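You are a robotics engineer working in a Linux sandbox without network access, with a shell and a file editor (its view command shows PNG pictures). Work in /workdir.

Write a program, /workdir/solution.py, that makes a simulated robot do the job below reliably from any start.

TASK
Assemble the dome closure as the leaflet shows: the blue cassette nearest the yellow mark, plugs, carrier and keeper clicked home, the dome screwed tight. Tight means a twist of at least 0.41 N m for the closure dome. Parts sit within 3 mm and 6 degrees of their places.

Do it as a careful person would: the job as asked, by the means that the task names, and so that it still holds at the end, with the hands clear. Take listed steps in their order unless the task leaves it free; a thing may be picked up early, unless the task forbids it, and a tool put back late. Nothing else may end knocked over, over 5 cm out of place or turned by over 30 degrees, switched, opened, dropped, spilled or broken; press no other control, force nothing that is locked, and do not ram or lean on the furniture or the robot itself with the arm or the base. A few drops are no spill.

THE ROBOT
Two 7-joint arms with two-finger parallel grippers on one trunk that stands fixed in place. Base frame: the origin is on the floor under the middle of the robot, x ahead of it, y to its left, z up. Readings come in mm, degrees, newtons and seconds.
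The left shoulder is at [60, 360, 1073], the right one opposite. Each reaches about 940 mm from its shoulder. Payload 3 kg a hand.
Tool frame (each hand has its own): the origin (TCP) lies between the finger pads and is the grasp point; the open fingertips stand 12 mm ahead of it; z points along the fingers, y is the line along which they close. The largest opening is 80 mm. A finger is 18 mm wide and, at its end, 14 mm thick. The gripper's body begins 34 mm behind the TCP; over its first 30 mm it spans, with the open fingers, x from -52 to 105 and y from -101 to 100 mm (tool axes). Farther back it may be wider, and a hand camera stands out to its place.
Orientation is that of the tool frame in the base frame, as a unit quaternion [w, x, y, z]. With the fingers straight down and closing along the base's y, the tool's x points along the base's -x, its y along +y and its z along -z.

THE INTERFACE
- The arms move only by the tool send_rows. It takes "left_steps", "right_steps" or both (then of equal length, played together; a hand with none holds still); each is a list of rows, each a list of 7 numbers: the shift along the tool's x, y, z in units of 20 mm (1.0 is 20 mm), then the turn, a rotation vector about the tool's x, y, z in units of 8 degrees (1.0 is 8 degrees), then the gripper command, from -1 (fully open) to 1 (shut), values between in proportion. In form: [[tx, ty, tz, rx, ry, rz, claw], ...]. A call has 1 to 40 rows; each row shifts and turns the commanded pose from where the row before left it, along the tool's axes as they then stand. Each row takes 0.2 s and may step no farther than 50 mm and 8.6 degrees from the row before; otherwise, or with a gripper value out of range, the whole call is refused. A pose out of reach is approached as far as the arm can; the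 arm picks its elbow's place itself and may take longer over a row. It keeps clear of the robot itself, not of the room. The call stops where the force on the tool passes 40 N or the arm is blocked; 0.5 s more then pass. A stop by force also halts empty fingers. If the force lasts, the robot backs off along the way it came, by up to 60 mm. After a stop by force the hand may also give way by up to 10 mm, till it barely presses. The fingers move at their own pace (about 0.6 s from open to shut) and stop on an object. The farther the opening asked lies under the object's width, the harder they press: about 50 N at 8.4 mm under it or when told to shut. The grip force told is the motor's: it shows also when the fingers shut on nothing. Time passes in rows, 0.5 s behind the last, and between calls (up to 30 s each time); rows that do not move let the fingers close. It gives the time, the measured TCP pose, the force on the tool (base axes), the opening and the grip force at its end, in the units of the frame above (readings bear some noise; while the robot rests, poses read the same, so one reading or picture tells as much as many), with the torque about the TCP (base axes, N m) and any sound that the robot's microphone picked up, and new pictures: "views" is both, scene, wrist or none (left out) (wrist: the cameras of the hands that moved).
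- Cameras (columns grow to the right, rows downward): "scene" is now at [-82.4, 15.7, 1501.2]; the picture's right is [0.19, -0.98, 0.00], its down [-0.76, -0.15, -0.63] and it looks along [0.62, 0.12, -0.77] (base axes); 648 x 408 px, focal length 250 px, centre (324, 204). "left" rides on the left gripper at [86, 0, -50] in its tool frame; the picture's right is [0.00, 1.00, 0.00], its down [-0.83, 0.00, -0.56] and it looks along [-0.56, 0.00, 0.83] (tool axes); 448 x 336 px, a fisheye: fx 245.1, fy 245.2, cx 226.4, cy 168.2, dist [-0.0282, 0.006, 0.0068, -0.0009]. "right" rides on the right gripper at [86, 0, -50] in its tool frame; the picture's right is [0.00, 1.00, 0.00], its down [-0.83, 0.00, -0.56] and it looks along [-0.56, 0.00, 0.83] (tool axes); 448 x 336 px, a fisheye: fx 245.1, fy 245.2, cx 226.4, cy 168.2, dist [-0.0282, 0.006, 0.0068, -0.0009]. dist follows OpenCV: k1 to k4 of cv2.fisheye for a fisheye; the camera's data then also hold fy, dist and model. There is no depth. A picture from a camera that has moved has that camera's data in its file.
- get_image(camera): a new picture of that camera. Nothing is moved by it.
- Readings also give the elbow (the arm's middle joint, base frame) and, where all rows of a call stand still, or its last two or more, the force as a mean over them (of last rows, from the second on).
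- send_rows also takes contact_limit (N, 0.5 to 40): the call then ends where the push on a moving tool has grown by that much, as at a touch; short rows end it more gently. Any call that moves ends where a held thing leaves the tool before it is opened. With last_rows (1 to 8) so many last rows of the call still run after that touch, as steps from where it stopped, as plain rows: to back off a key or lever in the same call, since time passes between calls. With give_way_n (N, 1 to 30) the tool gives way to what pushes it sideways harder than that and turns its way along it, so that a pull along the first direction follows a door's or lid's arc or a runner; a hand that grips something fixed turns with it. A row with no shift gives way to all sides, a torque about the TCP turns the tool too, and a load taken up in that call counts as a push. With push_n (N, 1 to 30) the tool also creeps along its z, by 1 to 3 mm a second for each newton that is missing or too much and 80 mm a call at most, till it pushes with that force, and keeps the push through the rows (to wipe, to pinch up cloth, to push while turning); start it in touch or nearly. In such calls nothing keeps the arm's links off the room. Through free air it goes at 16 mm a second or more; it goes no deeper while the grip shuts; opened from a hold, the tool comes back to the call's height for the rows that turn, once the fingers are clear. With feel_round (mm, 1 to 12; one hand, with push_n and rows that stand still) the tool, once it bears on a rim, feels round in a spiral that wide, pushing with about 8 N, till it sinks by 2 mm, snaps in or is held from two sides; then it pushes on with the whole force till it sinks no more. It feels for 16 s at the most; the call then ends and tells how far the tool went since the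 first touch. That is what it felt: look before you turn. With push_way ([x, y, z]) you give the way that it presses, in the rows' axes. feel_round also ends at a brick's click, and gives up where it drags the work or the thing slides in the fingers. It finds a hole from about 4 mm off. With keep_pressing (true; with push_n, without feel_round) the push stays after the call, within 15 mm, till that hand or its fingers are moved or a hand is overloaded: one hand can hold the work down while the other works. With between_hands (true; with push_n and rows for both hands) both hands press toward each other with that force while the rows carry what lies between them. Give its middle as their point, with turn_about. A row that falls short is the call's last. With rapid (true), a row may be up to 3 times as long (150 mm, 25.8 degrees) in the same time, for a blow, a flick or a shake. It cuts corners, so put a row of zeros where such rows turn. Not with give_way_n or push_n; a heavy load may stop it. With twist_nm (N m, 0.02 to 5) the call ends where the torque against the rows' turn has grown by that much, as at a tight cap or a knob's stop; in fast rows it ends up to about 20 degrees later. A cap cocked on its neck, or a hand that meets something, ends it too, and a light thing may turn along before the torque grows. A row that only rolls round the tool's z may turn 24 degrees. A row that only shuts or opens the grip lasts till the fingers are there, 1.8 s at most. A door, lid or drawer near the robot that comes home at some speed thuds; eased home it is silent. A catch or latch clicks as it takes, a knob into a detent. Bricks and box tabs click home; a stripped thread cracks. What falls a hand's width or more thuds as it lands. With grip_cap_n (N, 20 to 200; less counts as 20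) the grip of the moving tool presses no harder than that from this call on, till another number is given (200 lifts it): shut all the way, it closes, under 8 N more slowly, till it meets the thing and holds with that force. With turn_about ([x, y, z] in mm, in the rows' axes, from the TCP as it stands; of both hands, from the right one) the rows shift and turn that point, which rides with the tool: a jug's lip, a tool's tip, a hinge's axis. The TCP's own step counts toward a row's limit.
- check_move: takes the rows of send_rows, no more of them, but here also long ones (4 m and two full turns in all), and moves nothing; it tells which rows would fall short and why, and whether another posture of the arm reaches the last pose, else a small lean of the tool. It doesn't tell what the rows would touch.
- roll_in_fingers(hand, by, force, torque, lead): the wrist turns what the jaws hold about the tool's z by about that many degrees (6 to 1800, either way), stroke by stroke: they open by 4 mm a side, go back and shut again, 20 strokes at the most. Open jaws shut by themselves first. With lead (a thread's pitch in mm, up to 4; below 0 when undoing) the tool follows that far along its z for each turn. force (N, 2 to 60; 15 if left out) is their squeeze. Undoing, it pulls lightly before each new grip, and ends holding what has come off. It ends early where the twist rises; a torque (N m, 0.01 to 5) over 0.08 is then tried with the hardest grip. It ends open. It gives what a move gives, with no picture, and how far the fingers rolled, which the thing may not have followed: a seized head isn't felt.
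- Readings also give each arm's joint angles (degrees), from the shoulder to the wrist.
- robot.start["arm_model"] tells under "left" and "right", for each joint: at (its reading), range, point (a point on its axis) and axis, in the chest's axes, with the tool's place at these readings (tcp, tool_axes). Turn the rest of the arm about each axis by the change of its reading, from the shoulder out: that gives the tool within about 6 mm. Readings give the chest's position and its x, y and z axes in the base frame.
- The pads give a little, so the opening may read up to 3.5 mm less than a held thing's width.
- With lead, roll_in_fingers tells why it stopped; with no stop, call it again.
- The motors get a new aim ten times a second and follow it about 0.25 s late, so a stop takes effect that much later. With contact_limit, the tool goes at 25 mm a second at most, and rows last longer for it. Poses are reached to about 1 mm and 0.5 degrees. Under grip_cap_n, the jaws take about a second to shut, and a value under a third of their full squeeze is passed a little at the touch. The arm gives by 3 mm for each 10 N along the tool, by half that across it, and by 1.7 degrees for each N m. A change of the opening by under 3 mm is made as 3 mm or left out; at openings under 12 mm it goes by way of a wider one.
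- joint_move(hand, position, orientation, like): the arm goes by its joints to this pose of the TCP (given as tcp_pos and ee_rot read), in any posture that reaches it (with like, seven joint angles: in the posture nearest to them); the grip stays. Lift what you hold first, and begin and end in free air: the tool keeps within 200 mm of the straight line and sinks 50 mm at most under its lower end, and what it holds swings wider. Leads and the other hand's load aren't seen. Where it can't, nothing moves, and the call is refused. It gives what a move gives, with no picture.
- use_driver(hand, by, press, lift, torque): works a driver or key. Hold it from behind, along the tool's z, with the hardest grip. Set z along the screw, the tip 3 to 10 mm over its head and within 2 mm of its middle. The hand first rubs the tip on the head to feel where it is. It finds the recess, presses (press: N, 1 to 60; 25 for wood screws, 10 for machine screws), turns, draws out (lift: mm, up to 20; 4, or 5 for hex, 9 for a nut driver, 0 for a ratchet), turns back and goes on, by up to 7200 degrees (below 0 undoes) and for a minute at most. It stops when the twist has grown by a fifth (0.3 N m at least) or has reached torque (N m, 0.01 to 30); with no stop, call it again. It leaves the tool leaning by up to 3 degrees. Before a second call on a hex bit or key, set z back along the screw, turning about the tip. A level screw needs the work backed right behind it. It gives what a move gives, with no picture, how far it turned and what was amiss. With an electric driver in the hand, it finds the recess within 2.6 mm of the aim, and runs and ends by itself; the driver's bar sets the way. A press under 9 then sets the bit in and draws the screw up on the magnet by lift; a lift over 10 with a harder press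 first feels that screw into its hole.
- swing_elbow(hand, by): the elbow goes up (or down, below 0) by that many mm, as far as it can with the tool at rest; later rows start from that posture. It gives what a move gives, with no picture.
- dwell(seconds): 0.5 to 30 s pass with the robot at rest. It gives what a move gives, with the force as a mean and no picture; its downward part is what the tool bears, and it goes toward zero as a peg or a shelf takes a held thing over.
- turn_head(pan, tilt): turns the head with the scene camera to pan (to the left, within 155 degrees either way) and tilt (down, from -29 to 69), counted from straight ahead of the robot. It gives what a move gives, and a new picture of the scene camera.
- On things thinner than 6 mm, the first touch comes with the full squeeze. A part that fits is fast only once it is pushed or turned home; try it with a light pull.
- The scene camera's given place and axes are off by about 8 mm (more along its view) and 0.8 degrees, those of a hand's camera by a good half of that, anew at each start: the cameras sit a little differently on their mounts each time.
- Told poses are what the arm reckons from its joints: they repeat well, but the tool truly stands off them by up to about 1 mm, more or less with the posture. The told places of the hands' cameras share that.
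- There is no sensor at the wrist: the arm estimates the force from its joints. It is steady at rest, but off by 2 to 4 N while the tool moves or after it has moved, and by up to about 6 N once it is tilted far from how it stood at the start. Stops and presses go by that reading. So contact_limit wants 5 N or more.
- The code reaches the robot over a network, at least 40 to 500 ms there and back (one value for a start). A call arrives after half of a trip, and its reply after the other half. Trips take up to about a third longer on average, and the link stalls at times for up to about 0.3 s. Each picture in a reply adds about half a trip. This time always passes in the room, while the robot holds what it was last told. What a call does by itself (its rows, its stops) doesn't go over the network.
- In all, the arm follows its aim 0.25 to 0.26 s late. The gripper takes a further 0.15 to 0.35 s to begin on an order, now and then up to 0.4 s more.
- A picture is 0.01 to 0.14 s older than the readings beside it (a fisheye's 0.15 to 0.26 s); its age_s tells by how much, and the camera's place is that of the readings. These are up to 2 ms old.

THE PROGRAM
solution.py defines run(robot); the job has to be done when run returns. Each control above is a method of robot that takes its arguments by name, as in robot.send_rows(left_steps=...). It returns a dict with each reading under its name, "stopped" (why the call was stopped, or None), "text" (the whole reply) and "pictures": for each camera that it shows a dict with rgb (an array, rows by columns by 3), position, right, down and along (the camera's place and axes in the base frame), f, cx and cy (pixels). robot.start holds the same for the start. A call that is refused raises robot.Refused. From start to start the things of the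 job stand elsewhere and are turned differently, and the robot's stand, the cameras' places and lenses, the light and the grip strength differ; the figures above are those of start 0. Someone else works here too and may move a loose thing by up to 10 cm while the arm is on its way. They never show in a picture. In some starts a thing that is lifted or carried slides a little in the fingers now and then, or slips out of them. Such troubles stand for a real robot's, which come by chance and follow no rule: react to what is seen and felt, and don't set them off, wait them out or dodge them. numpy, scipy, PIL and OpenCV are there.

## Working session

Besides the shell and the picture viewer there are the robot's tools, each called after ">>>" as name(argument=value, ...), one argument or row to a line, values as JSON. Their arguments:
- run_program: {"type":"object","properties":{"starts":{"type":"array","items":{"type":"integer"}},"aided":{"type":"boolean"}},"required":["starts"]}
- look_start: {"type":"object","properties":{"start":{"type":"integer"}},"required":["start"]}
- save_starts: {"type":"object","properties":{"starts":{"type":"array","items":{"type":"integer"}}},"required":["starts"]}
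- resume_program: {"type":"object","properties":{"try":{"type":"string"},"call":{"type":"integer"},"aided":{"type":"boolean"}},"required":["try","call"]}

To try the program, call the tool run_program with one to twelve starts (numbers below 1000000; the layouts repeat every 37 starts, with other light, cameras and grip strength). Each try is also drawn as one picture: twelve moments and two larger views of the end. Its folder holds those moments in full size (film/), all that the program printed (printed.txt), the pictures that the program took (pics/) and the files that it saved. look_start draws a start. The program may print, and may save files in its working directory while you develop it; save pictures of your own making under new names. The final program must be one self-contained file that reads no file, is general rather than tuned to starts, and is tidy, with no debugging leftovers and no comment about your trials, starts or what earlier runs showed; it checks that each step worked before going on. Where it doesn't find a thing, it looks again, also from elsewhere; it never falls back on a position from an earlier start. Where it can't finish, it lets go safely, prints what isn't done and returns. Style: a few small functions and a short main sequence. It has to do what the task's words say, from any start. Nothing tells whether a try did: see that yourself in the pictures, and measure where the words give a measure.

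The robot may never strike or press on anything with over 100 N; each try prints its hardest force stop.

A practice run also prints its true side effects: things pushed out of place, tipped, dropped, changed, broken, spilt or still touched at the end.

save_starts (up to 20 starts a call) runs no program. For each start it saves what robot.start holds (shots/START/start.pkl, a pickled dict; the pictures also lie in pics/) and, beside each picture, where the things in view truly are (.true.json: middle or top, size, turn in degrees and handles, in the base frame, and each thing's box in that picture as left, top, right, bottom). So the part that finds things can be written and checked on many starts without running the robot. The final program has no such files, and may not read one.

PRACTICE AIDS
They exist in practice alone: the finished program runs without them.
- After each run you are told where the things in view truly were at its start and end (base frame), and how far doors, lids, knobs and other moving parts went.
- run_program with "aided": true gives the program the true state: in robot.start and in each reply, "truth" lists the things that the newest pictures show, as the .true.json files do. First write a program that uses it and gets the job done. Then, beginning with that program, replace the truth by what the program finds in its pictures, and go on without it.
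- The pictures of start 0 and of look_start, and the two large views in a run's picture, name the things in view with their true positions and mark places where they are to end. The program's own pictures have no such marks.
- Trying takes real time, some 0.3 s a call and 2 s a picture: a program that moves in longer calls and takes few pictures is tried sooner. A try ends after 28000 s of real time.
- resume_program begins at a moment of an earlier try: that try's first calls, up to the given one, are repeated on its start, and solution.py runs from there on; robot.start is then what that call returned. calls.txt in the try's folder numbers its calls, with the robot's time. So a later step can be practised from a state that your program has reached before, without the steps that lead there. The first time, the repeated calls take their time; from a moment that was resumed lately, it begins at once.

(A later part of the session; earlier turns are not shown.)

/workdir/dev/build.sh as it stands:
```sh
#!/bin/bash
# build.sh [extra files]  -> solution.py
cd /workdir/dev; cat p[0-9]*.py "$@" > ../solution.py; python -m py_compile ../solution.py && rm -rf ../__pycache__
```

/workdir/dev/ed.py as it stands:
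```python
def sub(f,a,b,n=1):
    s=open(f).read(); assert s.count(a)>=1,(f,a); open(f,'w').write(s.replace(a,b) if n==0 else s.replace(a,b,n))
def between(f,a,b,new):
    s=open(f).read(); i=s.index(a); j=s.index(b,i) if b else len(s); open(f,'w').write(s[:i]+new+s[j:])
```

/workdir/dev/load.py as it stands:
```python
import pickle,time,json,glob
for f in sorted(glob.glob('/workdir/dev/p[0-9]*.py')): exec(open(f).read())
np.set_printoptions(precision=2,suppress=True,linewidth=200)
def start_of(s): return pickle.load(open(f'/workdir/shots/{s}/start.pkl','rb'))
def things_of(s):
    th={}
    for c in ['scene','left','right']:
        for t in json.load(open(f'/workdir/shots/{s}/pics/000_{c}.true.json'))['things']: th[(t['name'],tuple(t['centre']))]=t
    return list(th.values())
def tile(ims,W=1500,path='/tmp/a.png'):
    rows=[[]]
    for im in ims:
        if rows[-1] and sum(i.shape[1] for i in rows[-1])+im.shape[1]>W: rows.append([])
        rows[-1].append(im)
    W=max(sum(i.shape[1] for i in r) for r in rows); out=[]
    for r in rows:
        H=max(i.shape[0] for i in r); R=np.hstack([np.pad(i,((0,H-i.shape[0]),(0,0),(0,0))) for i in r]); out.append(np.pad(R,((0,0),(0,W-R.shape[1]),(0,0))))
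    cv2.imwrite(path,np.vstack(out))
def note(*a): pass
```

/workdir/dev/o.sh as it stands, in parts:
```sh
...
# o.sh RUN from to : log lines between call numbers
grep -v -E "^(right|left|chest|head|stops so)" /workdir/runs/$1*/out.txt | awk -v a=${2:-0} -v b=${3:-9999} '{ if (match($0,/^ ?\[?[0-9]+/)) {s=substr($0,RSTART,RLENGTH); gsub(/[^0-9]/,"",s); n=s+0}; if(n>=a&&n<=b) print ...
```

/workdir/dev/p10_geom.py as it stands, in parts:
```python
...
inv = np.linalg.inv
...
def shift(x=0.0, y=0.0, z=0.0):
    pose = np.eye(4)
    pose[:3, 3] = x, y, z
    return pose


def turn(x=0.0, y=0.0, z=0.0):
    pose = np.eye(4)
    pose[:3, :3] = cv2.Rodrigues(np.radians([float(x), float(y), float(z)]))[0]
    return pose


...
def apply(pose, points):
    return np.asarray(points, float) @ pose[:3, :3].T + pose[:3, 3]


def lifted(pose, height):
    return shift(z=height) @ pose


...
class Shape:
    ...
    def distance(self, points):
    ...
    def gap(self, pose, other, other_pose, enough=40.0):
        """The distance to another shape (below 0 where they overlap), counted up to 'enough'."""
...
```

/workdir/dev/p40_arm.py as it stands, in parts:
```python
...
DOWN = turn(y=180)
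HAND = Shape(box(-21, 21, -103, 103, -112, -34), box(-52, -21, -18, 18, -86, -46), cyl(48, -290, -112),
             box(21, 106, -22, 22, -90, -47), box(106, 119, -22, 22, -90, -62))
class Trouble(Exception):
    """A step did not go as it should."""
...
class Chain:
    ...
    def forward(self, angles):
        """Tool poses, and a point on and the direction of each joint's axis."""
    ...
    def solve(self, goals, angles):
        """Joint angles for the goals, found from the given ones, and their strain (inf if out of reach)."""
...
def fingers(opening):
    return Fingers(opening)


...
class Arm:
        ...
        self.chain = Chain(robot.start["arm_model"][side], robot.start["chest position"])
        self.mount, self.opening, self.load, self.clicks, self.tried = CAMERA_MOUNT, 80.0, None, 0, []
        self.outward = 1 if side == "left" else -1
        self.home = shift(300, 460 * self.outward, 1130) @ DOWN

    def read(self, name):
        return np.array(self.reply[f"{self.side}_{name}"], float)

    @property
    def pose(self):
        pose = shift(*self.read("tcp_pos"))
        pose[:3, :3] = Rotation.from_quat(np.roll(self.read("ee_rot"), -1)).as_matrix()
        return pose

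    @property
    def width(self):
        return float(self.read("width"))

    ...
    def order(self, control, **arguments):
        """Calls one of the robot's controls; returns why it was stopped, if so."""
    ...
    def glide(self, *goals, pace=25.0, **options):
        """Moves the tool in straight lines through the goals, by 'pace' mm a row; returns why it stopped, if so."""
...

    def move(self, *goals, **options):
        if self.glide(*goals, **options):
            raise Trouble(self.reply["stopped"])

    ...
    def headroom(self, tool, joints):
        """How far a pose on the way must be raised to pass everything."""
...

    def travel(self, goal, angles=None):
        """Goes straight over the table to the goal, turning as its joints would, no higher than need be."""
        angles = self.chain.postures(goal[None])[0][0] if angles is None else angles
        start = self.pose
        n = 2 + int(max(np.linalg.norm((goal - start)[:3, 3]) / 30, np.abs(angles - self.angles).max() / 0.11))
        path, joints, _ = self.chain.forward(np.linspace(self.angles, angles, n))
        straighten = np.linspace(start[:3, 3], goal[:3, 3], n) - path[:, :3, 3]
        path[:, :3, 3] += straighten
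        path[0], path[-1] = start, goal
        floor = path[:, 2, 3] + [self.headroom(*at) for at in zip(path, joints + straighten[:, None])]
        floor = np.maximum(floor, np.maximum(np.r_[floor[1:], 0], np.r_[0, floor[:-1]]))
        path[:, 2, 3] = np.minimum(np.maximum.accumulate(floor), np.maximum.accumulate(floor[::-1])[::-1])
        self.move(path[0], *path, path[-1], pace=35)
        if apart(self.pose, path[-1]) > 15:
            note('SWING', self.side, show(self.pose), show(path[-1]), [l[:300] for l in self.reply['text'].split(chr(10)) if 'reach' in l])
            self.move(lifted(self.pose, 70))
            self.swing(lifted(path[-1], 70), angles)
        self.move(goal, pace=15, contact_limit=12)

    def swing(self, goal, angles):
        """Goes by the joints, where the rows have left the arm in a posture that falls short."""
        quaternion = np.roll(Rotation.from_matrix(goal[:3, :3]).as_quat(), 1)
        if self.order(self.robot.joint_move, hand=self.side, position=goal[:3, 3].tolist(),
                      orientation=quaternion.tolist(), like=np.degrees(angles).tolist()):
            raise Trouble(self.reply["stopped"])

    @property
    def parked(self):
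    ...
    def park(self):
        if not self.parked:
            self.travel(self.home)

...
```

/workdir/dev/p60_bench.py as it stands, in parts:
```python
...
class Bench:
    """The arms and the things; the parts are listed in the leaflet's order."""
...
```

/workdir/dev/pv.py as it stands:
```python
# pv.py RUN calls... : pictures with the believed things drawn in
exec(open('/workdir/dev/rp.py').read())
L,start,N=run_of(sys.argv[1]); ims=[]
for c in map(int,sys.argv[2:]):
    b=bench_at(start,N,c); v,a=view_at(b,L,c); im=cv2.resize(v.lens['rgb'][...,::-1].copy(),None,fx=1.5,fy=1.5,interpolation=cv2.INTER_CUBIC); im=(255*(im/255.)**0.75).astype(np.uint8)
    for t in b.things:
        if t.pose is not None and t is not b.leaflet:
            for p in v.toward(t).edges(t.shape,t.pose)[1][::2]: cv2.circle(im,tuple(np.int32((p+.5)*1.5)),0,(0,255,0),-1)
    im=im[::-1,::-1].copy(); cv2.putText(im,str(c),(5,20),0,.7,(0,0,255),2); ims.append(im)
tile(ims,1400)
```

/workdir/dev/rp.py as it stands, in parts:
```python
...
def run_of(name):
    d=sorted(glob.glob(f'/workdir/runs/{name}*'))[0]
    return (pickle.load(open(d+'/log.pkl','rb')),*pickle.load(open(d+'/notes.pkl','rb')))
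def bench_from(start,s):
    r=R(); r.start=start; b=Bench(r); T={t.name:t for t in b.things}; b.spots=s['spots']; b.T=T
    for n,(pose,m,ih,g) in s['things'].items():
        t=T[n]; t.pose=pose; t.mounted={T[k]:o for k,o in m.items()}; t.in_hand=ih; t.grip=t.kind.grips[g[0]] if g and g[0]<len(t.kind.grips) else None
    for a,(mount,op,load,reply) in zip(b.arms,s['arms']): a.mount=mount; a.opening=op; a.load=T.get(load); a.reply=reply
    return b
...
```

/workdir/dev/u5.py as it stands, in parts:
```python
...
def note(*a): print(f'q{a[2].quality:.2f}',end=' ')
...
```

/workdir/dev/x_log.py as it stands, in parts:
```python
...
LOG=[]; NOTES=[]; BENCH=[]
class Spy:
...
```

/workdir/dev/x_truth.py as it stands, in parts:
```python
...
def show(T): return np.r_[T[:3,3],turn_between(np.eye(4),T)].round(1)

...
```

```bash
cd /workdir/dev; export OMP_NUM_THREADS=1; cp p40_arm.py /tmp/p40_rows.py; python - <<'E'
from ed import *
between('p40_arm.py','    def travel(self','''    @property
    def parked''','''    def travel(self, goal, angles=None):
        """Goes straight over the table to the goal, no higher than need be, in short legs that keep the posture."""
        angles = self.chain.postures(goal[None])[0][0] if angles is None else angles
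        start = self.pose
        legs = 1 + int(max(np.linalg.norm((goal - start)[:3, 3]) / 160, np.abs(angles - self.angles).max() / 0.7))
        postures = np.linspace(self.angles, angles, 5 * legs + 1)
        path, joints, _ = self.chain.forward(postures)
        straighten = np.linspace(start[:3, 3], goal[:3, 3], len(path)) - path[:, :3, 3]
        path[:, :3, 3] += straighten
        path[0], path[-1] = start, goal
        rises = [self.headroom(*at) for at in zip(path, joints + straighten[:, None])]
        stops, postures = path[::5], postures[::5]
        floor = stops[:, 2, 3] + [max(rises[max(k - 4, 0):k + 5]) for k in range(0, len(path), 5)]
        stops[:, 2, 3] = np.minimum(np.maximum.accumulate(floor), np.maximum.accumulate(floor[::-1])[::-1])
        self.move(stops[0])
        for stop, posture in zip(stops[1:], postures[1:]):
            self.swing(stop, posture)
        self.move(goal, pace=15, contact_limit=12)

    def swing(self, goal, angles):
        """Goes to the goal by the joints, in the posture nearest to these angles."""
        quaternion = np.roll(Rotation.from_matrix(goal[:3, :3]).as_quat(), 1)
        if self.order(self.robot.joint_move, hand=self.side, position=goal[:3, 3].tolist(),
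                      orientation=quaternion.tolist(), like=np.degrees(angles).tolist()):
            raise Trouble(self.reply["stopped"])

''')
sub('p40_arm.py','''    def move(self, *goals, **options):
        if self.glide(*goals, **options):''','''    def move(self, *goals, **options):
        if self.glide(*goals, **options):''')
E
cat > x6.py <<'E'

def run(robot):
    import time
    np.set_printoptions(precision=1,suppress=True,linewidth=200)
    b=Bench(Spy(robot)); a=b.arms[1]; a.park()
    T=turn(y=-45)@DOWN
    for goal in (shift(710,-40,830)@T, shift(592,152,900)@turn(z=119)@turn(y=45)@DOWN@turn(z=0), shift(592,152,900)@turn(z=-61)@turn(y=45)@DOWN, shift(710,-40,830)@turn(z=180)@turn(y=45)@DOWN, a.home):
        ang,st=a.chain.postures(goal[None]); goal=lifted(goal,100) if goal is not a.home else goal; ang,st=a.chain.postures(goal[None])
        if not np.isfinite(st[0]): print('unreachable'); continue
        n=len(LOG); t0=time.time(); a.travel(goal); print('planned',np.degrees(ang[0]).round(),'real s',round(time.time()-t0,1))
        for i in range(n,len(LOG)):
            nm,k,r=LOG[i]; print('  ',nm[:5],round(r['t']-LOG[i-1][2]['t'],1),np.int32(r['right_joint angles']),np.int32(np.subtract(r['right_joint angles'],k['like'])) if 'like' in k else '',(np.subtract(r['right_tcp_pos'],k['position'])) if 'like' in k else '')
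    print([l for l in LOG[-2][2]['text'].split('\n') if not l.startswith(('left','right_','truth'))])
E
./build.sh x_truth.py x_log.py x6.py
```

```text
(no output)
```

>>> run_program(
  starts=[47],
  aided=true,
)

```text
start 47: the program crashed; ended at 26 s after 15 calls; force stops 0; side effects: none; picture: runs/032_start47/film.png
truly, at the start (base frame, mm): closure base middle [589.0, 157.0, 766.0], turned 29.0 degrees; blue splice cassette middle [529.0, 331.0, 788.0], turned -59.0 degrees; orange splice cassette middle [565.0, 353.0, 788.0], turned -59.0 degrees; green splice cassette middle [493.0, 309.0, 788.0], turned -59.0 degrees; sealing ring middle [782.0, -104.0, 744.0], turned 156.0 degrees; port plug middle [640.0, 316.0, 748.0], turned -45.0 degrees; port plug middle [743.0, 199.0, 748.0], turned -119.0 degrees; cassette carrier middle [735.0, 314.0, 755.0], turned 162.0 degrees; cassette keeper middle [665.0, 2.0, 747.0], turned 67.0 degrees; closure dome middle [856.0, 103.0, 787.0], turned -94.0 degrees; slotted stand middle [529.0, 331.0, 753.0], turned -59.0 degrees; leaflet middle [846.0, 446.0, 873.0], turned -53.0 degrees
truly, at the end (base frame, mm): closure base middle [589.0, 157.0, 766.0], turned 29.0 degrees; blue splice cassette middle [529.0, 331.0, 788.0], turned -59.0 degrees; orange splice cassette middle [565.0, 353.0, 788.0], turned -59.0 degrees; green splice cassette middle [493.0, 309.0, 788.0], turned -59.0 degrees; sealing ring middle [782.0, -104.0, 744.0], turned 156.0 degrees; port plug middle [640.0, 316.0, 748.0], turned -45.0 degrees; port plug middle [743.0, 199.0, 748.0], turned -119.0 degrees; cassette carrier middle [735.0, 314.0, 755.0], turned 162.0 degrees; cassette keeper middle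 [665.0, 2.0, 747.0], turned 67.0 degrees; closure dome middle [856.0, 103.0, 787.0], turned -94.0 degrees; slotted stand middle [529.0, 331.0, 753.0], turned -59.0 degrees; leaflet middle [846.0, 446.0, 873.0], turned -53.0 degrees
planned [ 77.  50. -50. 108.  53.   3.  -1.] real s 7.3
   send_ 1.2 [-23 -57   0 155   0  81 -23]  
   joint 1.6 [ -5 -41  -1 157  19  60 -18] [ -7 -11  10  13   5  -1   0] [ 0.1  0.2 -0.1]
   joint 2.6 [ 19 -18  -9 149  24  36  -3] [ -7 -15  15  17  -2  -5   8] [-0.4 -1.1  0.4]
   joint 2.5 [ 70   9 -47 133  19  18  15] [ 17 -14 -10  13 -20  -4  22] [-0.5  0.2 -0.1]
   joint 2.3 [ 76  49 -48 108  50   1   0] [ 0 -1  1  0 -2 -1  1] [-0.3 -0.2  0.3]
   send_ 1.8 [ 76  49 -48 107  50   2   0]  
Traceback (most recent call last):
  File "solution.py", line 507, in order
    self.reply = control(**arguments)
                 ~~~~~~~^^^^^^^^^^^^^
  File "solution.py", line 1428, in g
    r=f(**k); s.n+=1; LOG.append((name,k,r)); return r
Refused: it found no way there; nothing moved

During handling of the above exception, another exception occurred:

Traceback (most recent call last):
  File "solution.py", line 1469, in run
    n=len(LOG); t0=time.time(); a.travel(goal); print('planned',np.degrees(ang[0]).round(),'real s',round(time.time()-t0,1))
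                                ~~~~~~~~^^^^^^
  File "solution.py", line 577, in travel
    self.swing(stop, posture)
    ~~~~~~~~~~^^^^^^^^^^^^^^^
  File "solution.py", line 583, in swing
    if self.order(self.robot.joint_move, hand=self.side, position=goal[:3, 3].tolist(),
       ~~~~~~~~~~^^^^^^^^^^^^^^^^^^^^^^^^^^^^^^^^^^^^^^^^^^^^^^^^^^^^^^^^^^^^^^^^^^^^^^
  File "solution.py", line 509, in order
    raise Trouble(str(refusal))
<run_path>.Trouble: it found no way there; nothing moved
```

```bash
cd /workdir/dev; python - <<'E'
from ed import *
sub('x6.py','a.park()','a.park(); b.arms[0].park()')
sub('x6.py','''n=len(LOG); t0=time.time(); a.travel(goal); print''','''n=len(LOG); t0=time.time()
        try: a.travel(goal)
        except Trouble as e: print(e)
        print''')
E
./build.sh x_truth.py x_log.py x6.py
```

```text
(no output)
```

>>> run_program(
  starts=[47],
  aided=true,
)

```text
start 47: the program ran to its end; ended at 63 s after 38 calls; force stops 0; side effects: none; picture: runs/033_start47/film.png
truly, at the start (base frame, mm): closure base middle [589.0, 157.0, 766.0], turned 29.0 degrees; blue splice cassette middle [529.0, 331.0, 788.0], turned -59.0 degrees; orange splice cassette middle [565.0, 353.0, 788.0], turned -59.0 degrees; green splice cassette middle [493.0, 309.0, 788.0], turned -59.0 degrees; sealing ring middle [782.0, -104.0, 744.0], turned 156.0 degrees; port plug middle [640.0, 316.0, 748.0], turned -45.0 degrees; port plug middle [743.0, 199.0, 748.0], turned -119.0 degrees; cassette carrier middle [735.0, 314.0, 755.0], turned 162.0 degrees; cassette keeper middle [665.0, 2.0, 747.0], turned 67.0 degrees; closure dome middle [856.0, 103.0, 787.0], turned -94.0 degrees; slotted stand middle [529.0, 331.0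, 753.0], turned -59.0 degrees; leaflet middle [846.0, 446.0, 873.0], turned -53.0 degrees
truly, at the end (base frame, mm): closure base middle [589.0, 157.0, 766.0], turned 29.0 degrees; blue splice cassette middle [529.0, 331.0, 788.0], turned -59.0 degrees; orange splice cassette middle [565.0, 353.0, 788.0], turned -59.0 degrees; green splice cassette middle [493.0, 309.0, 788.0], turned -59.0 degrees; sealing ring middle [782.0, -104.0, 744.0], turned 156.0 degrees; port plug middle [640.0, 316.0, 748.0], turned -45.0 degrees; port plug middle [743.0, 199.0, 748.0], turned -119.0 degrees; cassette carrier middle [735.0, 314.0, 755.0], turned 162.0 degrees; cassette keeper middle [665.0, 2.0, 747.0], turned 67.0 degrees; closure dome middle [856.0, 103.0, 787.0], turned -94.0 degrees
planned [ 77.  50. -50. 108.  53.   3.  -1.] real s 6.5
   send_ 1.2 [-23 -57   0 155   0  81 -23]  
   joint 1.6 [ -5 -41  -1 157  19  60 -18] [ -7 -11  10  13   5  -1   0] [-0.3  0.1  0.4]
   joint 1.8 [ 19 -18  -9 149  24  36  -3] [ -7 -14  15  17  -2  -5   8] [0.  0.2 0.2]
   joint 2.5 [ 69   9 -47 133  18  18  15] [ 17 -13 -10  13 -21  -4  22] [0.4 0.5 0.5]
   joint 2.3 [ 76  49 -49 108  50   2   1] [ 0  0  0  0 -3  0  2] [-0.3  0.1 -0.2]
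   send_ 1.1 [ 76  49 -47 108  50   1   0]  
planned [ 55.  59.  -1.  42. -39. 100. -64.] real s 4.5
   send_ 1.1 [ 76  49 -47 108  50   1   0]  
   joint 1.9 [ 69  38 -41  98  23  36 -35] [  0 -14  -9  12   2   2 -14] [ 0.3 -0.5 -0.4]
   joint 1.8 [ 65  42 -31  78  -2  64 -56] [  3 -13 -14  14   6  -2 -13] [ 0.2 -0.3  0.1]
   joint 2.1 [ 55  58  -1  42 -38  99 -64] [0 0 0 0 0 0 0] [-0.2  0.1 -0.1]
   send_ 1.2 [ 55  58  -2  42 -38  99 -63]  
planned [37. 37. -4. 81. 52. 68. 72.] real s 5.4
   send_ 1.1 [ 55  58  -2  42 -38  99 -63]  
   joint 1.8 [ 51  63  -6  28 -13 103 -35] [  0   9  -3 -23   2  12  -5] [-1.2 -1.2 -0.1]
   joint 2.2 [43 56 -2 39  6 97  3] [ -2   8   0 -22   0  14   0] [ 0.2 -0.   0. ]
   joint 2.0 [35 45  3 61 23 81 40] [-6  3  6 -9 -5  6  2] [0.1 0.4 0.8]
   joint 1.8 [37 36 -4 81 52 67 71] [0 0 0 0 0 0 0] [-0.2  0.   0.8]
   send_ 1.1 [37 37 -4 81 52 67 71]  
planned [ 24.  31.   1. 104. -82.  17. -81.] real s 5.6
   send_ 1.2 [37 37 -4 81 52 67 71]  
   joint 1.8 [40 34 -4 84 18 58 38] [ 6 -1 -2 -2  0  2  5] [ 0.2 -0.1 -0.5]
   joint 2.0 [ 37  31   0  92 -16  47   3] [ 6 -2  1  0 -1  4  8] [ 0.1  0.3 -0. ]
   joint 2.0 [ 32  30   0 101 -51  33 -35] [ 5 -2  0  3 -2  3  7] [ 0.   0.2 -0. ]
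   joint 2.2 [ 24  31   0 103 -81  17 -81] [0 0 0 0 0 0 0] [ 0.2 -0.3  0.4]
   send_ 1.1 [ 24  31   0 103 -82  17 -80]  
planned [-24. -57.   1. 156.   1.  81. -24.] real s 5.2
   send_ 1.1 [ 24  31   0 103 -82  16 -80]  
   joint 2.0 [ 28   8  -1 128 -71  38 -42] [16  0 -1 11 -9  5 24] [-0.2 -0.5  0.6]
   joint 1.9 [  4 -14  19 144 -41  50 -25] [ 4 -1 18 14 -1  0 26] [-0.1  0.2  0.1]
   joint 1.9 [ -3 -40  12 155 -13  62 -21] [ 8 -5 11 12  6 -2 16] [-0.3  0.2  0.3]
   joint 1.6 [-23 -57   0 156   0  81 -23] [0 0 0 0 0 0 0] [ 0.   0.3 -0.4]
   send_ 1.1 [-23 -57   0 155   0  81 -23]  
['t: 61.6', 'chest position: [-0.2, 0.1, 1073.1]', 'chest axes: [[1.0, -0.0002, 0.0], [0.0002, 1.0, -0.0001], [0.0, 0.0001, 1.0]]', 'head pan, tilt: [6.1, 47.2]']
```

```bash
cd /workdir/dev; python - <<'E'
from ed import *
between('p40_arm.py','    def travel(self','''    def swing(''','''    def route(self, goal, angles, straight):
        """Stops on the way to the goal, no higher than need be, and their postures."""
        start = self.pose
        legs = 1 + int(max(np.linalg.norm((goal - start)[:3, 3]) / 160, np.abs(angles - self.angles).max() / 0.7))
        postures = np.linspace(self.angles, angles, 5 * legs + 1)
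        path, joints, _ = self.chain.forward(postures)
        offsets = straight * (np.linspace(start[:3, 3], goal[:3, 3], len(path)) - path[:, :3, 3])
        path[:, :3, 3] += offsets
        path[0], path[-1] = start, goal
        rises = [self.headroom(*at) for at in zip(path, joints + offsets[:, None])]
        floor = path[::5, 2, 3] + [max(rises[max(k - 4, 0):k + 5]) for k in range(0, len(path), 5)]
        path[::5, 2, 3] = np.minimum(np.maximum.accumulate(floor), np.maximum.accumulate(floor[::-1])[::-1])
        return path[::5], postures[::5]

    def travel(self, goal, angles=None):
        """Goes over the things to the goal, in short legs so that the arm takes the planned postures."""
        angles = self.chain.postures(goal[None])[0][0] if angles is None else angles
        stops, postures = self.route(goal, angles, straight=True)
        if np.isinf(self.chain.solve(stops, postures)[1]).any():
            note('CURVED', self.side, show(self.pose), show(goal))
            stops, postures = self.route(goal, angles, straight=False)
        self.move(stops[0])
        for stop, posture in zip(stops[1:], postures[1:]):
            self.swing(stop, posture)
        self.move(goal, pace=15, contact_limit=12)

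''')
E
f() { n=$(grep -n -m1 "$2" ../runs/$1/out.txt | cut -d: -f1); sed -n "$((n-$3)),$((n+$4))p" ../runs/$1/out.txt | grep -v -E "loose|1130\.|1129\." | sed -E 's/ +/ /g; s/\[ /[/g; s/the force on the tool changed/touch/' | cut -c1-${5:-150}; echo ----; }; f 031_start38 "^second plug:" 5 2; f 031_start38 "^dome:" 26 12;  f 031_start43 "^dome:" 9 3
```

```text
[102] push12 [582.4 129.2 808.1] F[-1. 3. 11.] w14.9 
[103] push22 [582.6 129.5 807. ] F[-5. 2. 20.] w14.9 heard: snap
 109 second plug found q0.76 n149 [0. 1.2 -0. 2.7 -0. 0. ] E[-1. 1. -0.]
 109 PLAN second plug left [9] 3.6 [537.6 -12.4 748. 100.8 41.8 -100.8]
 113 second plug tracked q0.46 n147 [0.5 -0.6 0. 0.9 -0. -0. ] E[-0. -0. -0.]
second plug: stopped in row 5 (left hand): touch by as much as was asked; the commanded pose now lies on the row's line, as far along as the tool got;
[115] TROUBLE [601. 177.8 761.3] F[1. -1. -1.] w38.3 touch 
----
 388 dome held q0.60 n64 [0. -0. -0. -0. 0.1 0. ] E[0. -0. 5.]
[390] in (1.5, 0) [559.4 106. 935.1] F[2. -0. -2.] w46.9 touch 
 390 off [2.1 0. 7.5 -0.1 0. -0. ]
 392 dome held q0.63 n63 [0.1 -0. -0.1 -0. 0.3 0. ] E[1. -1. 5.]
[394] in (-1.5, 0) [561.2 103.7 933. ] F[1. -0. 2.] w46.9 touch 
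 394 off [-0.4 -0.7 5.4 -0.2 -0.1 0. ]
 396 dome held q0.65 n62 [0. 0.1 -0.1 -0.1 0.6 0.2] E[-0. -0. 5.]
[398] in (0, 1.3) [560.4 101.2 933. ] F[1. -0. 1.] w46.9 touch 
 398 off [-3. 2. 5.4 0.1 0.2 -0. ]
 400 dome held q0.58 n64 [0. 0. -0.1 -0.1 0.2 0.3] E[0. -0. 5.]
[402] in (0, -1.3) [560.5 106.6 935.8] F[0. 0. 1.] w46.9 touch 
 402 off [2.6 -0.1 8.2 0.3 -0.2 -0. ]
 404 dome held q0.65 n63 [0.1 0. -0.1 -0.1 0.4 0.3] E[1. -1. 6.]
[406] in (3, 0) [559. 108.1 943.2] F[2. -0. -1.] w46.9 touch 
 406 off [4.4 -0.9 15.6 -0.2 -0.1 -0.5]
 408 dome held q0.65 n60 [0. 0. -0.1 -0.1 1.1 0.3] E[0. 0. 5.]
[410] in (-3, 0) [560.8 102.1 933.3] F[1. -1. 1.] w46.9 touch 
 410 off [-2.4 1. 5.7 0. 0.2 0.1]
 412 dome held q0.59 n62 [0.1 0.1 -0.1 -0.2 0.4 0.5] E[0. -0. 5.]
dome: the dome doesn't go in; trying again
[412] TROUBLE [561.6 101.8 1030.1] F[0. -0. -1.] w46.9 
 424 base found q0.58 n971 [-0.5 -4.4 -0. 0.1 -0.1 -0.1] E[-0. 0. 0.]
 428 dome found q0.60 n191 [-1.4 0.3 0. -0. -0. -0. ] E[1. 1. 0.]
 428 PLAN dome right [0] 0.1 direct
 434 dome tracked q0.67 n197 [-0.3 -1.9 0. -0. 0. -0. ] E[0. -1. 0.]
 437 dome tracked q0.64 n198 [0. 0.2 0. -0. -0. -0. ] E[0. -0. 0.]
 440 dome held q0.64 n197 [0. -0.1 -0.1 0.1 -0.2 -0. ] E[0. -1. -0.]
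 444 dome held q0.52 n198 [0. -0.1 -0.1 0.1 -0.1 -0. ] E[-1. -1. -0.]
 446 dome held q0.45 n198 [0. -0.1 -0.1 0.1 -0.1 -0. ] E[-0. -0. -0.]
----
 283 base tracked q0.53 n749 [0.1 0.2 0. -0. 0. 0.1] E[0. 0. -0.]
[285] in (0, 0) [692.6 67.3 879.2] F[1. -1. 1.] w30.4 touch 
 285 off [0.1 0.4 1.8 -0. 0.2 0.3]
[286] push12 [693.2 67. 878.7] F[-0. 1. 11.] w30.4 
[287] push22 [693.2 67.2 877.5] F[-4. 3. 20.] w30.4 heard: snap
 295 dome found q0.74 n188 [-1. -0.7 -0. -0.5 0. -0. ] E[0. 0. -0.]
 295 PLAN dome left [5] 4.5 [560.9 50.9 787. 100.8 41.8 -100.8]
 302 dome tracked q0.47 n163 [0.3 0.4 -0. -0.1 -0. -0. ] E[0. 1. 1.]
dome: stopped in row 3 (left hand): touch by as much as was asked; the commanded pose now lies on the row's line, as far along as the tool got; trying
[303] TROUBLE [787.5 20.3 841. ] F[0. 1. 0.] w24.1 touch 
 310 base found q0.50 n1045 [-0.5 -0.5 -0. -0. -0.1 0. ] E[-0. -0. -0.]
----
```

```bash
cd /workdir/dev; export OMP_NUM_THREADS=1; grep -E "PLAN dome|^dome|TROUBLE.*touch" ../runs/031_start43/out.txt | sed -E 's/ +/ /g' | cut -c1-90; cat > u9.py <<'E'
exec(open('/workdir/dev/rp.py').read())
L,start,N=run_of(sys.argv[1])
for c in map(int,sys.argv[2:]):
    b=bench_from(start,[s for _,s in N if s['n']<=c][-1]); n,k,r=L[c-1]; s='left' if 'left_steps' in k else 'right' if 'right_steps' in k else k['hand']; a=b.arms[s=='right']; a.reply=r
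    print(c,[l[:260] for l in r['text'].split('\n') if not l.startswith(('left','right','chest','head','truth','t:'))]); print(show(a.pose),a.pose[:3,:3].T.round(2).tolist())
    for t in b.things:
        if t.pose is None: continue
        for nm,sh in(('hand',HAND),('fingers',fingers(round(a.width)))):
            g=sh.gap(a.pose,t.shape,t.pose)
            if g<25:
                p=apply(inv(a.pose)@t.pose,t.shape.cloud); print('  ',t.name,nm,round(g,1),'at',p[sh.distance(p).argmin()].round())
E
python u9.py 031_start43 303; python u9.py 031_start38 115; python pv.py 031_start43 302
```

```text
 295 PLAN dome left [5] 4.5 [ 560.9 50.9 787. 100.8 41.8 -100.8]
dome: stopped in row 3 (left hand): the force on the tool changed by as much as was asked;
 316 PLAN dome left [5] 5.4 [ 560.9 50.9 787. 100.8 41.8 -100.8]
dome: stopped in row 3 (left hand): the force on the tool changed by as much as was asked;
 336 PLAN dome left [5] 6.2 [ 560.9 50.9 787. 100.8 41.8 -100.8]
dome: stopped in row 3 (left hand): the force on the tool changed by as much as was asked;
 354 PLAN dome left [5] 7.2 [ 560.9 50.9 787. 100.8 41.8 -100.8]
dome: stopped in row 3 (left hand): the force on the tool changed by as much as was asked;
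 370 PLAN dome right [5] 4.1 [ 582. -0. 787. -127.3 0. 127.3]
 391 PLAN dome left [3] 0.4 direct
dome: the base isn't where it was; trying again
303 ["stopped in row 3 (left hand): the force on the tool changed by as much as was asked; the commanded pose now lies on the row's line, as far along as the tool got"]
[787.5  20.3 841.  123.5 -72.8  32.3] [[0.46, -0.65, 0.61], [-0.89, -0.39, 0.26], [0.07, -0.66, -0.75]]
   dome fingers -1.4 at [  6. -24.   6.]
   green cassette hand 14.3 at [-36.  60. -51.]
   green cassette fingers 13.3 at [-36.  60. -51.]
   orange cassette hand 13.4 at [-35.  69. -48.]
   orange cassette fingers 12.4 at [-35.  69. -48.]
   blue cassette hand 12.6 at [-34.  77. -44.]
   blue cassette fingers 11.6 at [-34.  77. -44.]
   carrier hand 23.8 at [-44.  63. -28.]
   carrier fingers 22.6 at [-44.  64. -28.]
   keeper hand 7.0 at [-28.  80. -44.]
   keeper fingers 6.0 at [-28.  80. -44.]
115 ["stopped in row 5 (left hand): the force on the tool changed by as much as was asked; the commanded pose now lies on the row's line, as far along as the tool got"]
[601.  177.8 761.3 154.7  91.9   0.4] [[0.48, 0.88, 0.0], [0.88, -0.48, 0.0], [0.0, 0.0, -1.0]]
   base hand 15.8 at [-63. -22. -31.]
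   green cassette fingers 24.7 at [ -40. -121.  -67.]
   orange cassette hand 14.3 at [ 36. -99. -34.]
   orange cassette fingers 13.3 at [ 36. -99. -34.]
   blue cassette hand 5.8 at [   1. -109.  -67.]
   blue cassette fingers 5.8 at [   1. -109.  -67.]
   first plug hand 1.2 at [-52.   5. -45.]
   second plug fingers 7.5 at [  6. -11.  12.]
```

View /tmp/a.png

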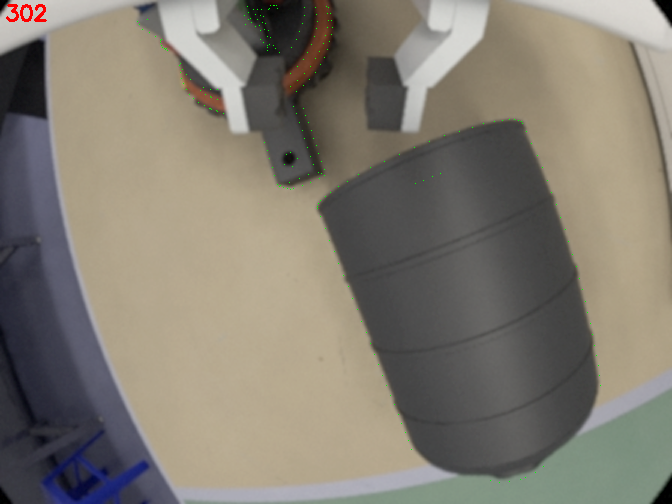

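```bash
cd /workdir/dev; n=$(grep -n "dome seated" ../runs/031_start50/out.txt | head -1 | cut -d: -f1); tail -n +$((n-4)) ../runs/031_start50/out.txt | grep -v -E "loose|1130\.|1129\." | sed -E 's/ +/ /g; s/\[ /[/g; s/the force on the tool changed/touch/' | cut -c1-260 | head -48; f() { n=$(grep -n -m1 "$2" ../runs/$1/out.txt | cut -d: -f1); sed -n "$((n-$3)),$((n+$4))p" ../runs/$1/out.txt | grep -v -E "loose|1130\.|1129\." | sed -E 's/ +/ /g; s/\[ /[/g; s/the force on the tool changed/touch/' | cut -c1-${5:-150}; echo ----; }; f 031_start43 "^dome: the base" 7 5
```

```text
 332 dome held q0.58 n47 [0. -0.1 0.1 0. 0.1 -0.4] E[-0. -0. 1.]
[334] in (0, 0) [573.9 43.2 922.6] F[-1. -0. 1.] w46.8 touch 
 334 off [0.4 0.3 0.5 0.3 -0.2 0. ]
 337 dome seated q0.80 n63 [-0.2 -0.7 -0.9 0.1 -0. -0. ] E[0. 0. -1.]
 341 base tracked q0.69 n303 [-0.2 -0.2 0. 0. -0. -0.1] E[-0. 1. 0.]
 344 base tracked q0.34 n203 [0.3 -0.1 0.1 -0. -0. -0.1] E[0. 1. 0.]
 350 dome down q0.41 n197 [-0.9 0.1 0.4 -0.1 0.1 0. ] E[-0. 1. 1.]
 350 base tracked q0.43 n374 [-0.4 -0.4 -0. -0. -0. 0.8] E[-0. 0. 0.]
[352] rolled [569. 49.8 955.1] F[-0. 1. 0.] w0.0 fingers rolled: 0.0 | strokes: 0 | stopped: the jaws are shut, and hold nothing
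[353] rolled [569. 49.8 955.1] F[-0. 1. 0.] w0.0 fingers rolled: 0.0 | strokes: 0 | stopped: the jaws are shut, and hold nothing
[354] rolled [569. 49.8 955.1] F[-0. 1. 0.] w0.0 fingers rolled: 0.0 | strokes: 0 | stopped: the jaws are shut, and hold nothing
[355] rolled [569. 49.8 955.1] F[-0. 1. 0.] w0.0 fingers rolled: 0.0 | strokes: 0 | stopped: the jaws are shut, and hold nothing
dome: the dome doesn't come to a stop; trying again
[355] TROUBLE [569. 49.8 955.1] F[-0. 1. 0.] w0.0 fingers rolled: 0.0 | strokes: 0 | stopped: the jaws are shut, and hold nothing
[355] TROUBLE [644.9 10.3 760.5] F[0. -0. 1.] w22.0 
 366 base found q0.49 n351 [0.4 0.4 -0.2 0. 0. 0.4] E[0. 0. -0.]
 372 base tracked q0.64 n305 [-0.3 0.2 0. -0. -0. -1. ] E[-0. 1. 0.]
 375 base tracked q0.33 n203 [0.1 -0.3 0.1 0. -0. -0.1] E[0. 0. 0.]
 381 dome down q0.39 n197 [-0.6 -0.2 0.4 -0.2 0. 0. ] E[-0. 0. 1.]
 381 base tracked q0.45 n429 [-0.7 -0.3 -0. -0. -0. 0.5] E[-1. 0. 0.]
[383] rolled [569.5 49.5 1007.8] F[1. 1. -0.] w0.0 fingers rolled: 0.0 | strokes: 0 | stopped: the jaws are shut, and hold nothing
[384] rolled [569.5 49.5 1007.8] F[1. 1. -0.] w0.0 fingers rolled: 0.0 | strokes: 0 | stopped: the jaws are shut, and hold nothing
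[385] rolled [569.5 49.5 1007.8] F[1. 1. -0.] w0.0 fingers rolled: 0.0 | strokes: 0 | stopped: the jaws are shut, and hold nothing
[386] rolled [569.5 49.5 1007.8] F[1. 1. -0.] w0.0 fingers rolled: 0.0 | strokes: 0 | stopped: the jaws are shut, and hold nothing
dome: the dome doesn't come to a stop; trying again
[386] TROUBLE [569.5 49.5 1007.8] F[1. 1. -0.] w0.0 fingers rolled: 0.0 | strokes: 0 | stopped: the jaws are shut, and hold nothing
[386] TROUBLE [645. 11.3 760.6] F[-1. 0. 1.] w22.0 
 397 base found q0.47 n334 [0.8 0.5 0. 0. -0. 0.1] E[0. -0. 0.]
 397 SLIDE right [569.1 49.5 740.1 -0. -0.1 -26.2] [530. -20. 740. 0. 0. -0.]
 403 base tracked q0.58 n202 [1.1 -0.7 0.1 -0. 0. -0.5] E[1. -1. 0.]
 406 base tracked q0.49 n334 [-0.7 0.2 0. -0. -0. -0. ] E[0. -1. 0.]
 414 base found q0.57 n373 [-0.1 1.2 0. 0. -0. 0.7] E[-0. -1. 0.]
 420 base tracked q0.47 n292 [-0.4 0.4 0. 0. 0. -0. ] E[-1. -0. 0.]
 423 base tracked q0.41 n219 [-0.2 0.1 0. 0. 0. -0. ] E[-1. -0. 0.]
 429 dome down q0.46 n198 [0.9 -0.9 0.2 -0.1 -0.2 -0. ] E[1. -0. 0.]
 429 base tracked q0.58 n428 [0.8 -0.4 -0. 0. -0. 0.1] E[1. 0. 0.]
[431] rolled [529.2 -18.7 917.1] F[-1. 1. 1.] w71.0 fingers rolled: 900.0 | strokes: 7
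[432] rolled [529.3 -18.7 916.5] F[-1. 0. 1.] w70.6 fingers rolled: 189.0 | strokes: 4 | stopped: the twist at the wrist rose to the torque asked for
 434 twist [0.05 -0.01]
 437 twist [0.09 0.08]
 440 twist [0.1 0.1]
 443 twist [0.28 0.1 ]
 446 twist [0.3 -0.38]
 449 twist [0.43 -0.47]
 452 twist [0.78 -0.49]
 455 twist [0.71 -0.71]
 458 twist [0.87 -0.69]
 461 dome down q0.55 n198 [0.4 -0.3 0.1 0.3 -0. -0. ] E[1. -0. 1.]
[411] in (0, 0) [692.8 67.9 927.3] F[2. 2. 3.] w46.9 touch 
 411 off [0.2 0.3 -0.2 0. -0.1 0. ]
 414 dome seated q0.58 n96 [-1.1 -0.6 -0.7 0. -0.3 0. ] E[-0. -1. -1.]
 420 base tracked q0.42 n293 [-0.4 0.7 -0. 0. -0. -0.8] E[-0. 0. -0.]
 423 base tracked q0.48 n216 [0.3 -0.1 0. 0. 0. -0.1] E[0. -0. -0.]
 429 dome down q0.45 n199 [-0.3 -0.6 0.8 -0.2 -0.1 -0. ] E[-1. 1. 0.]
 429 base tracked q0.28 n388 [-0. -0.4 0. 0. 0. -0.1] E[-1. 1. -0.]
dome: the base isn't where it was; trying again
[429] TROUBLE [692.1 67.6 973.9] F[1. -1. 3.] w62.1 
[429] TROUBLE [635.8 132.1 759.1] F[-1. 1. -0.] w21.9 
 440 base found q0.47 n355 [0.4 0.1 -0. 0. -0. 0.6] E[1. 1. -0.]
 444 base tracked q0.42 n292 [-0.7 -0.1 0. 0. -0. -0.3] E[-0. 1. -0.]
 447 base tracked q0.33 n216 [0.1 -0. 0. 0. 0. -0. ] E[0. 1. -0.]
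----
```

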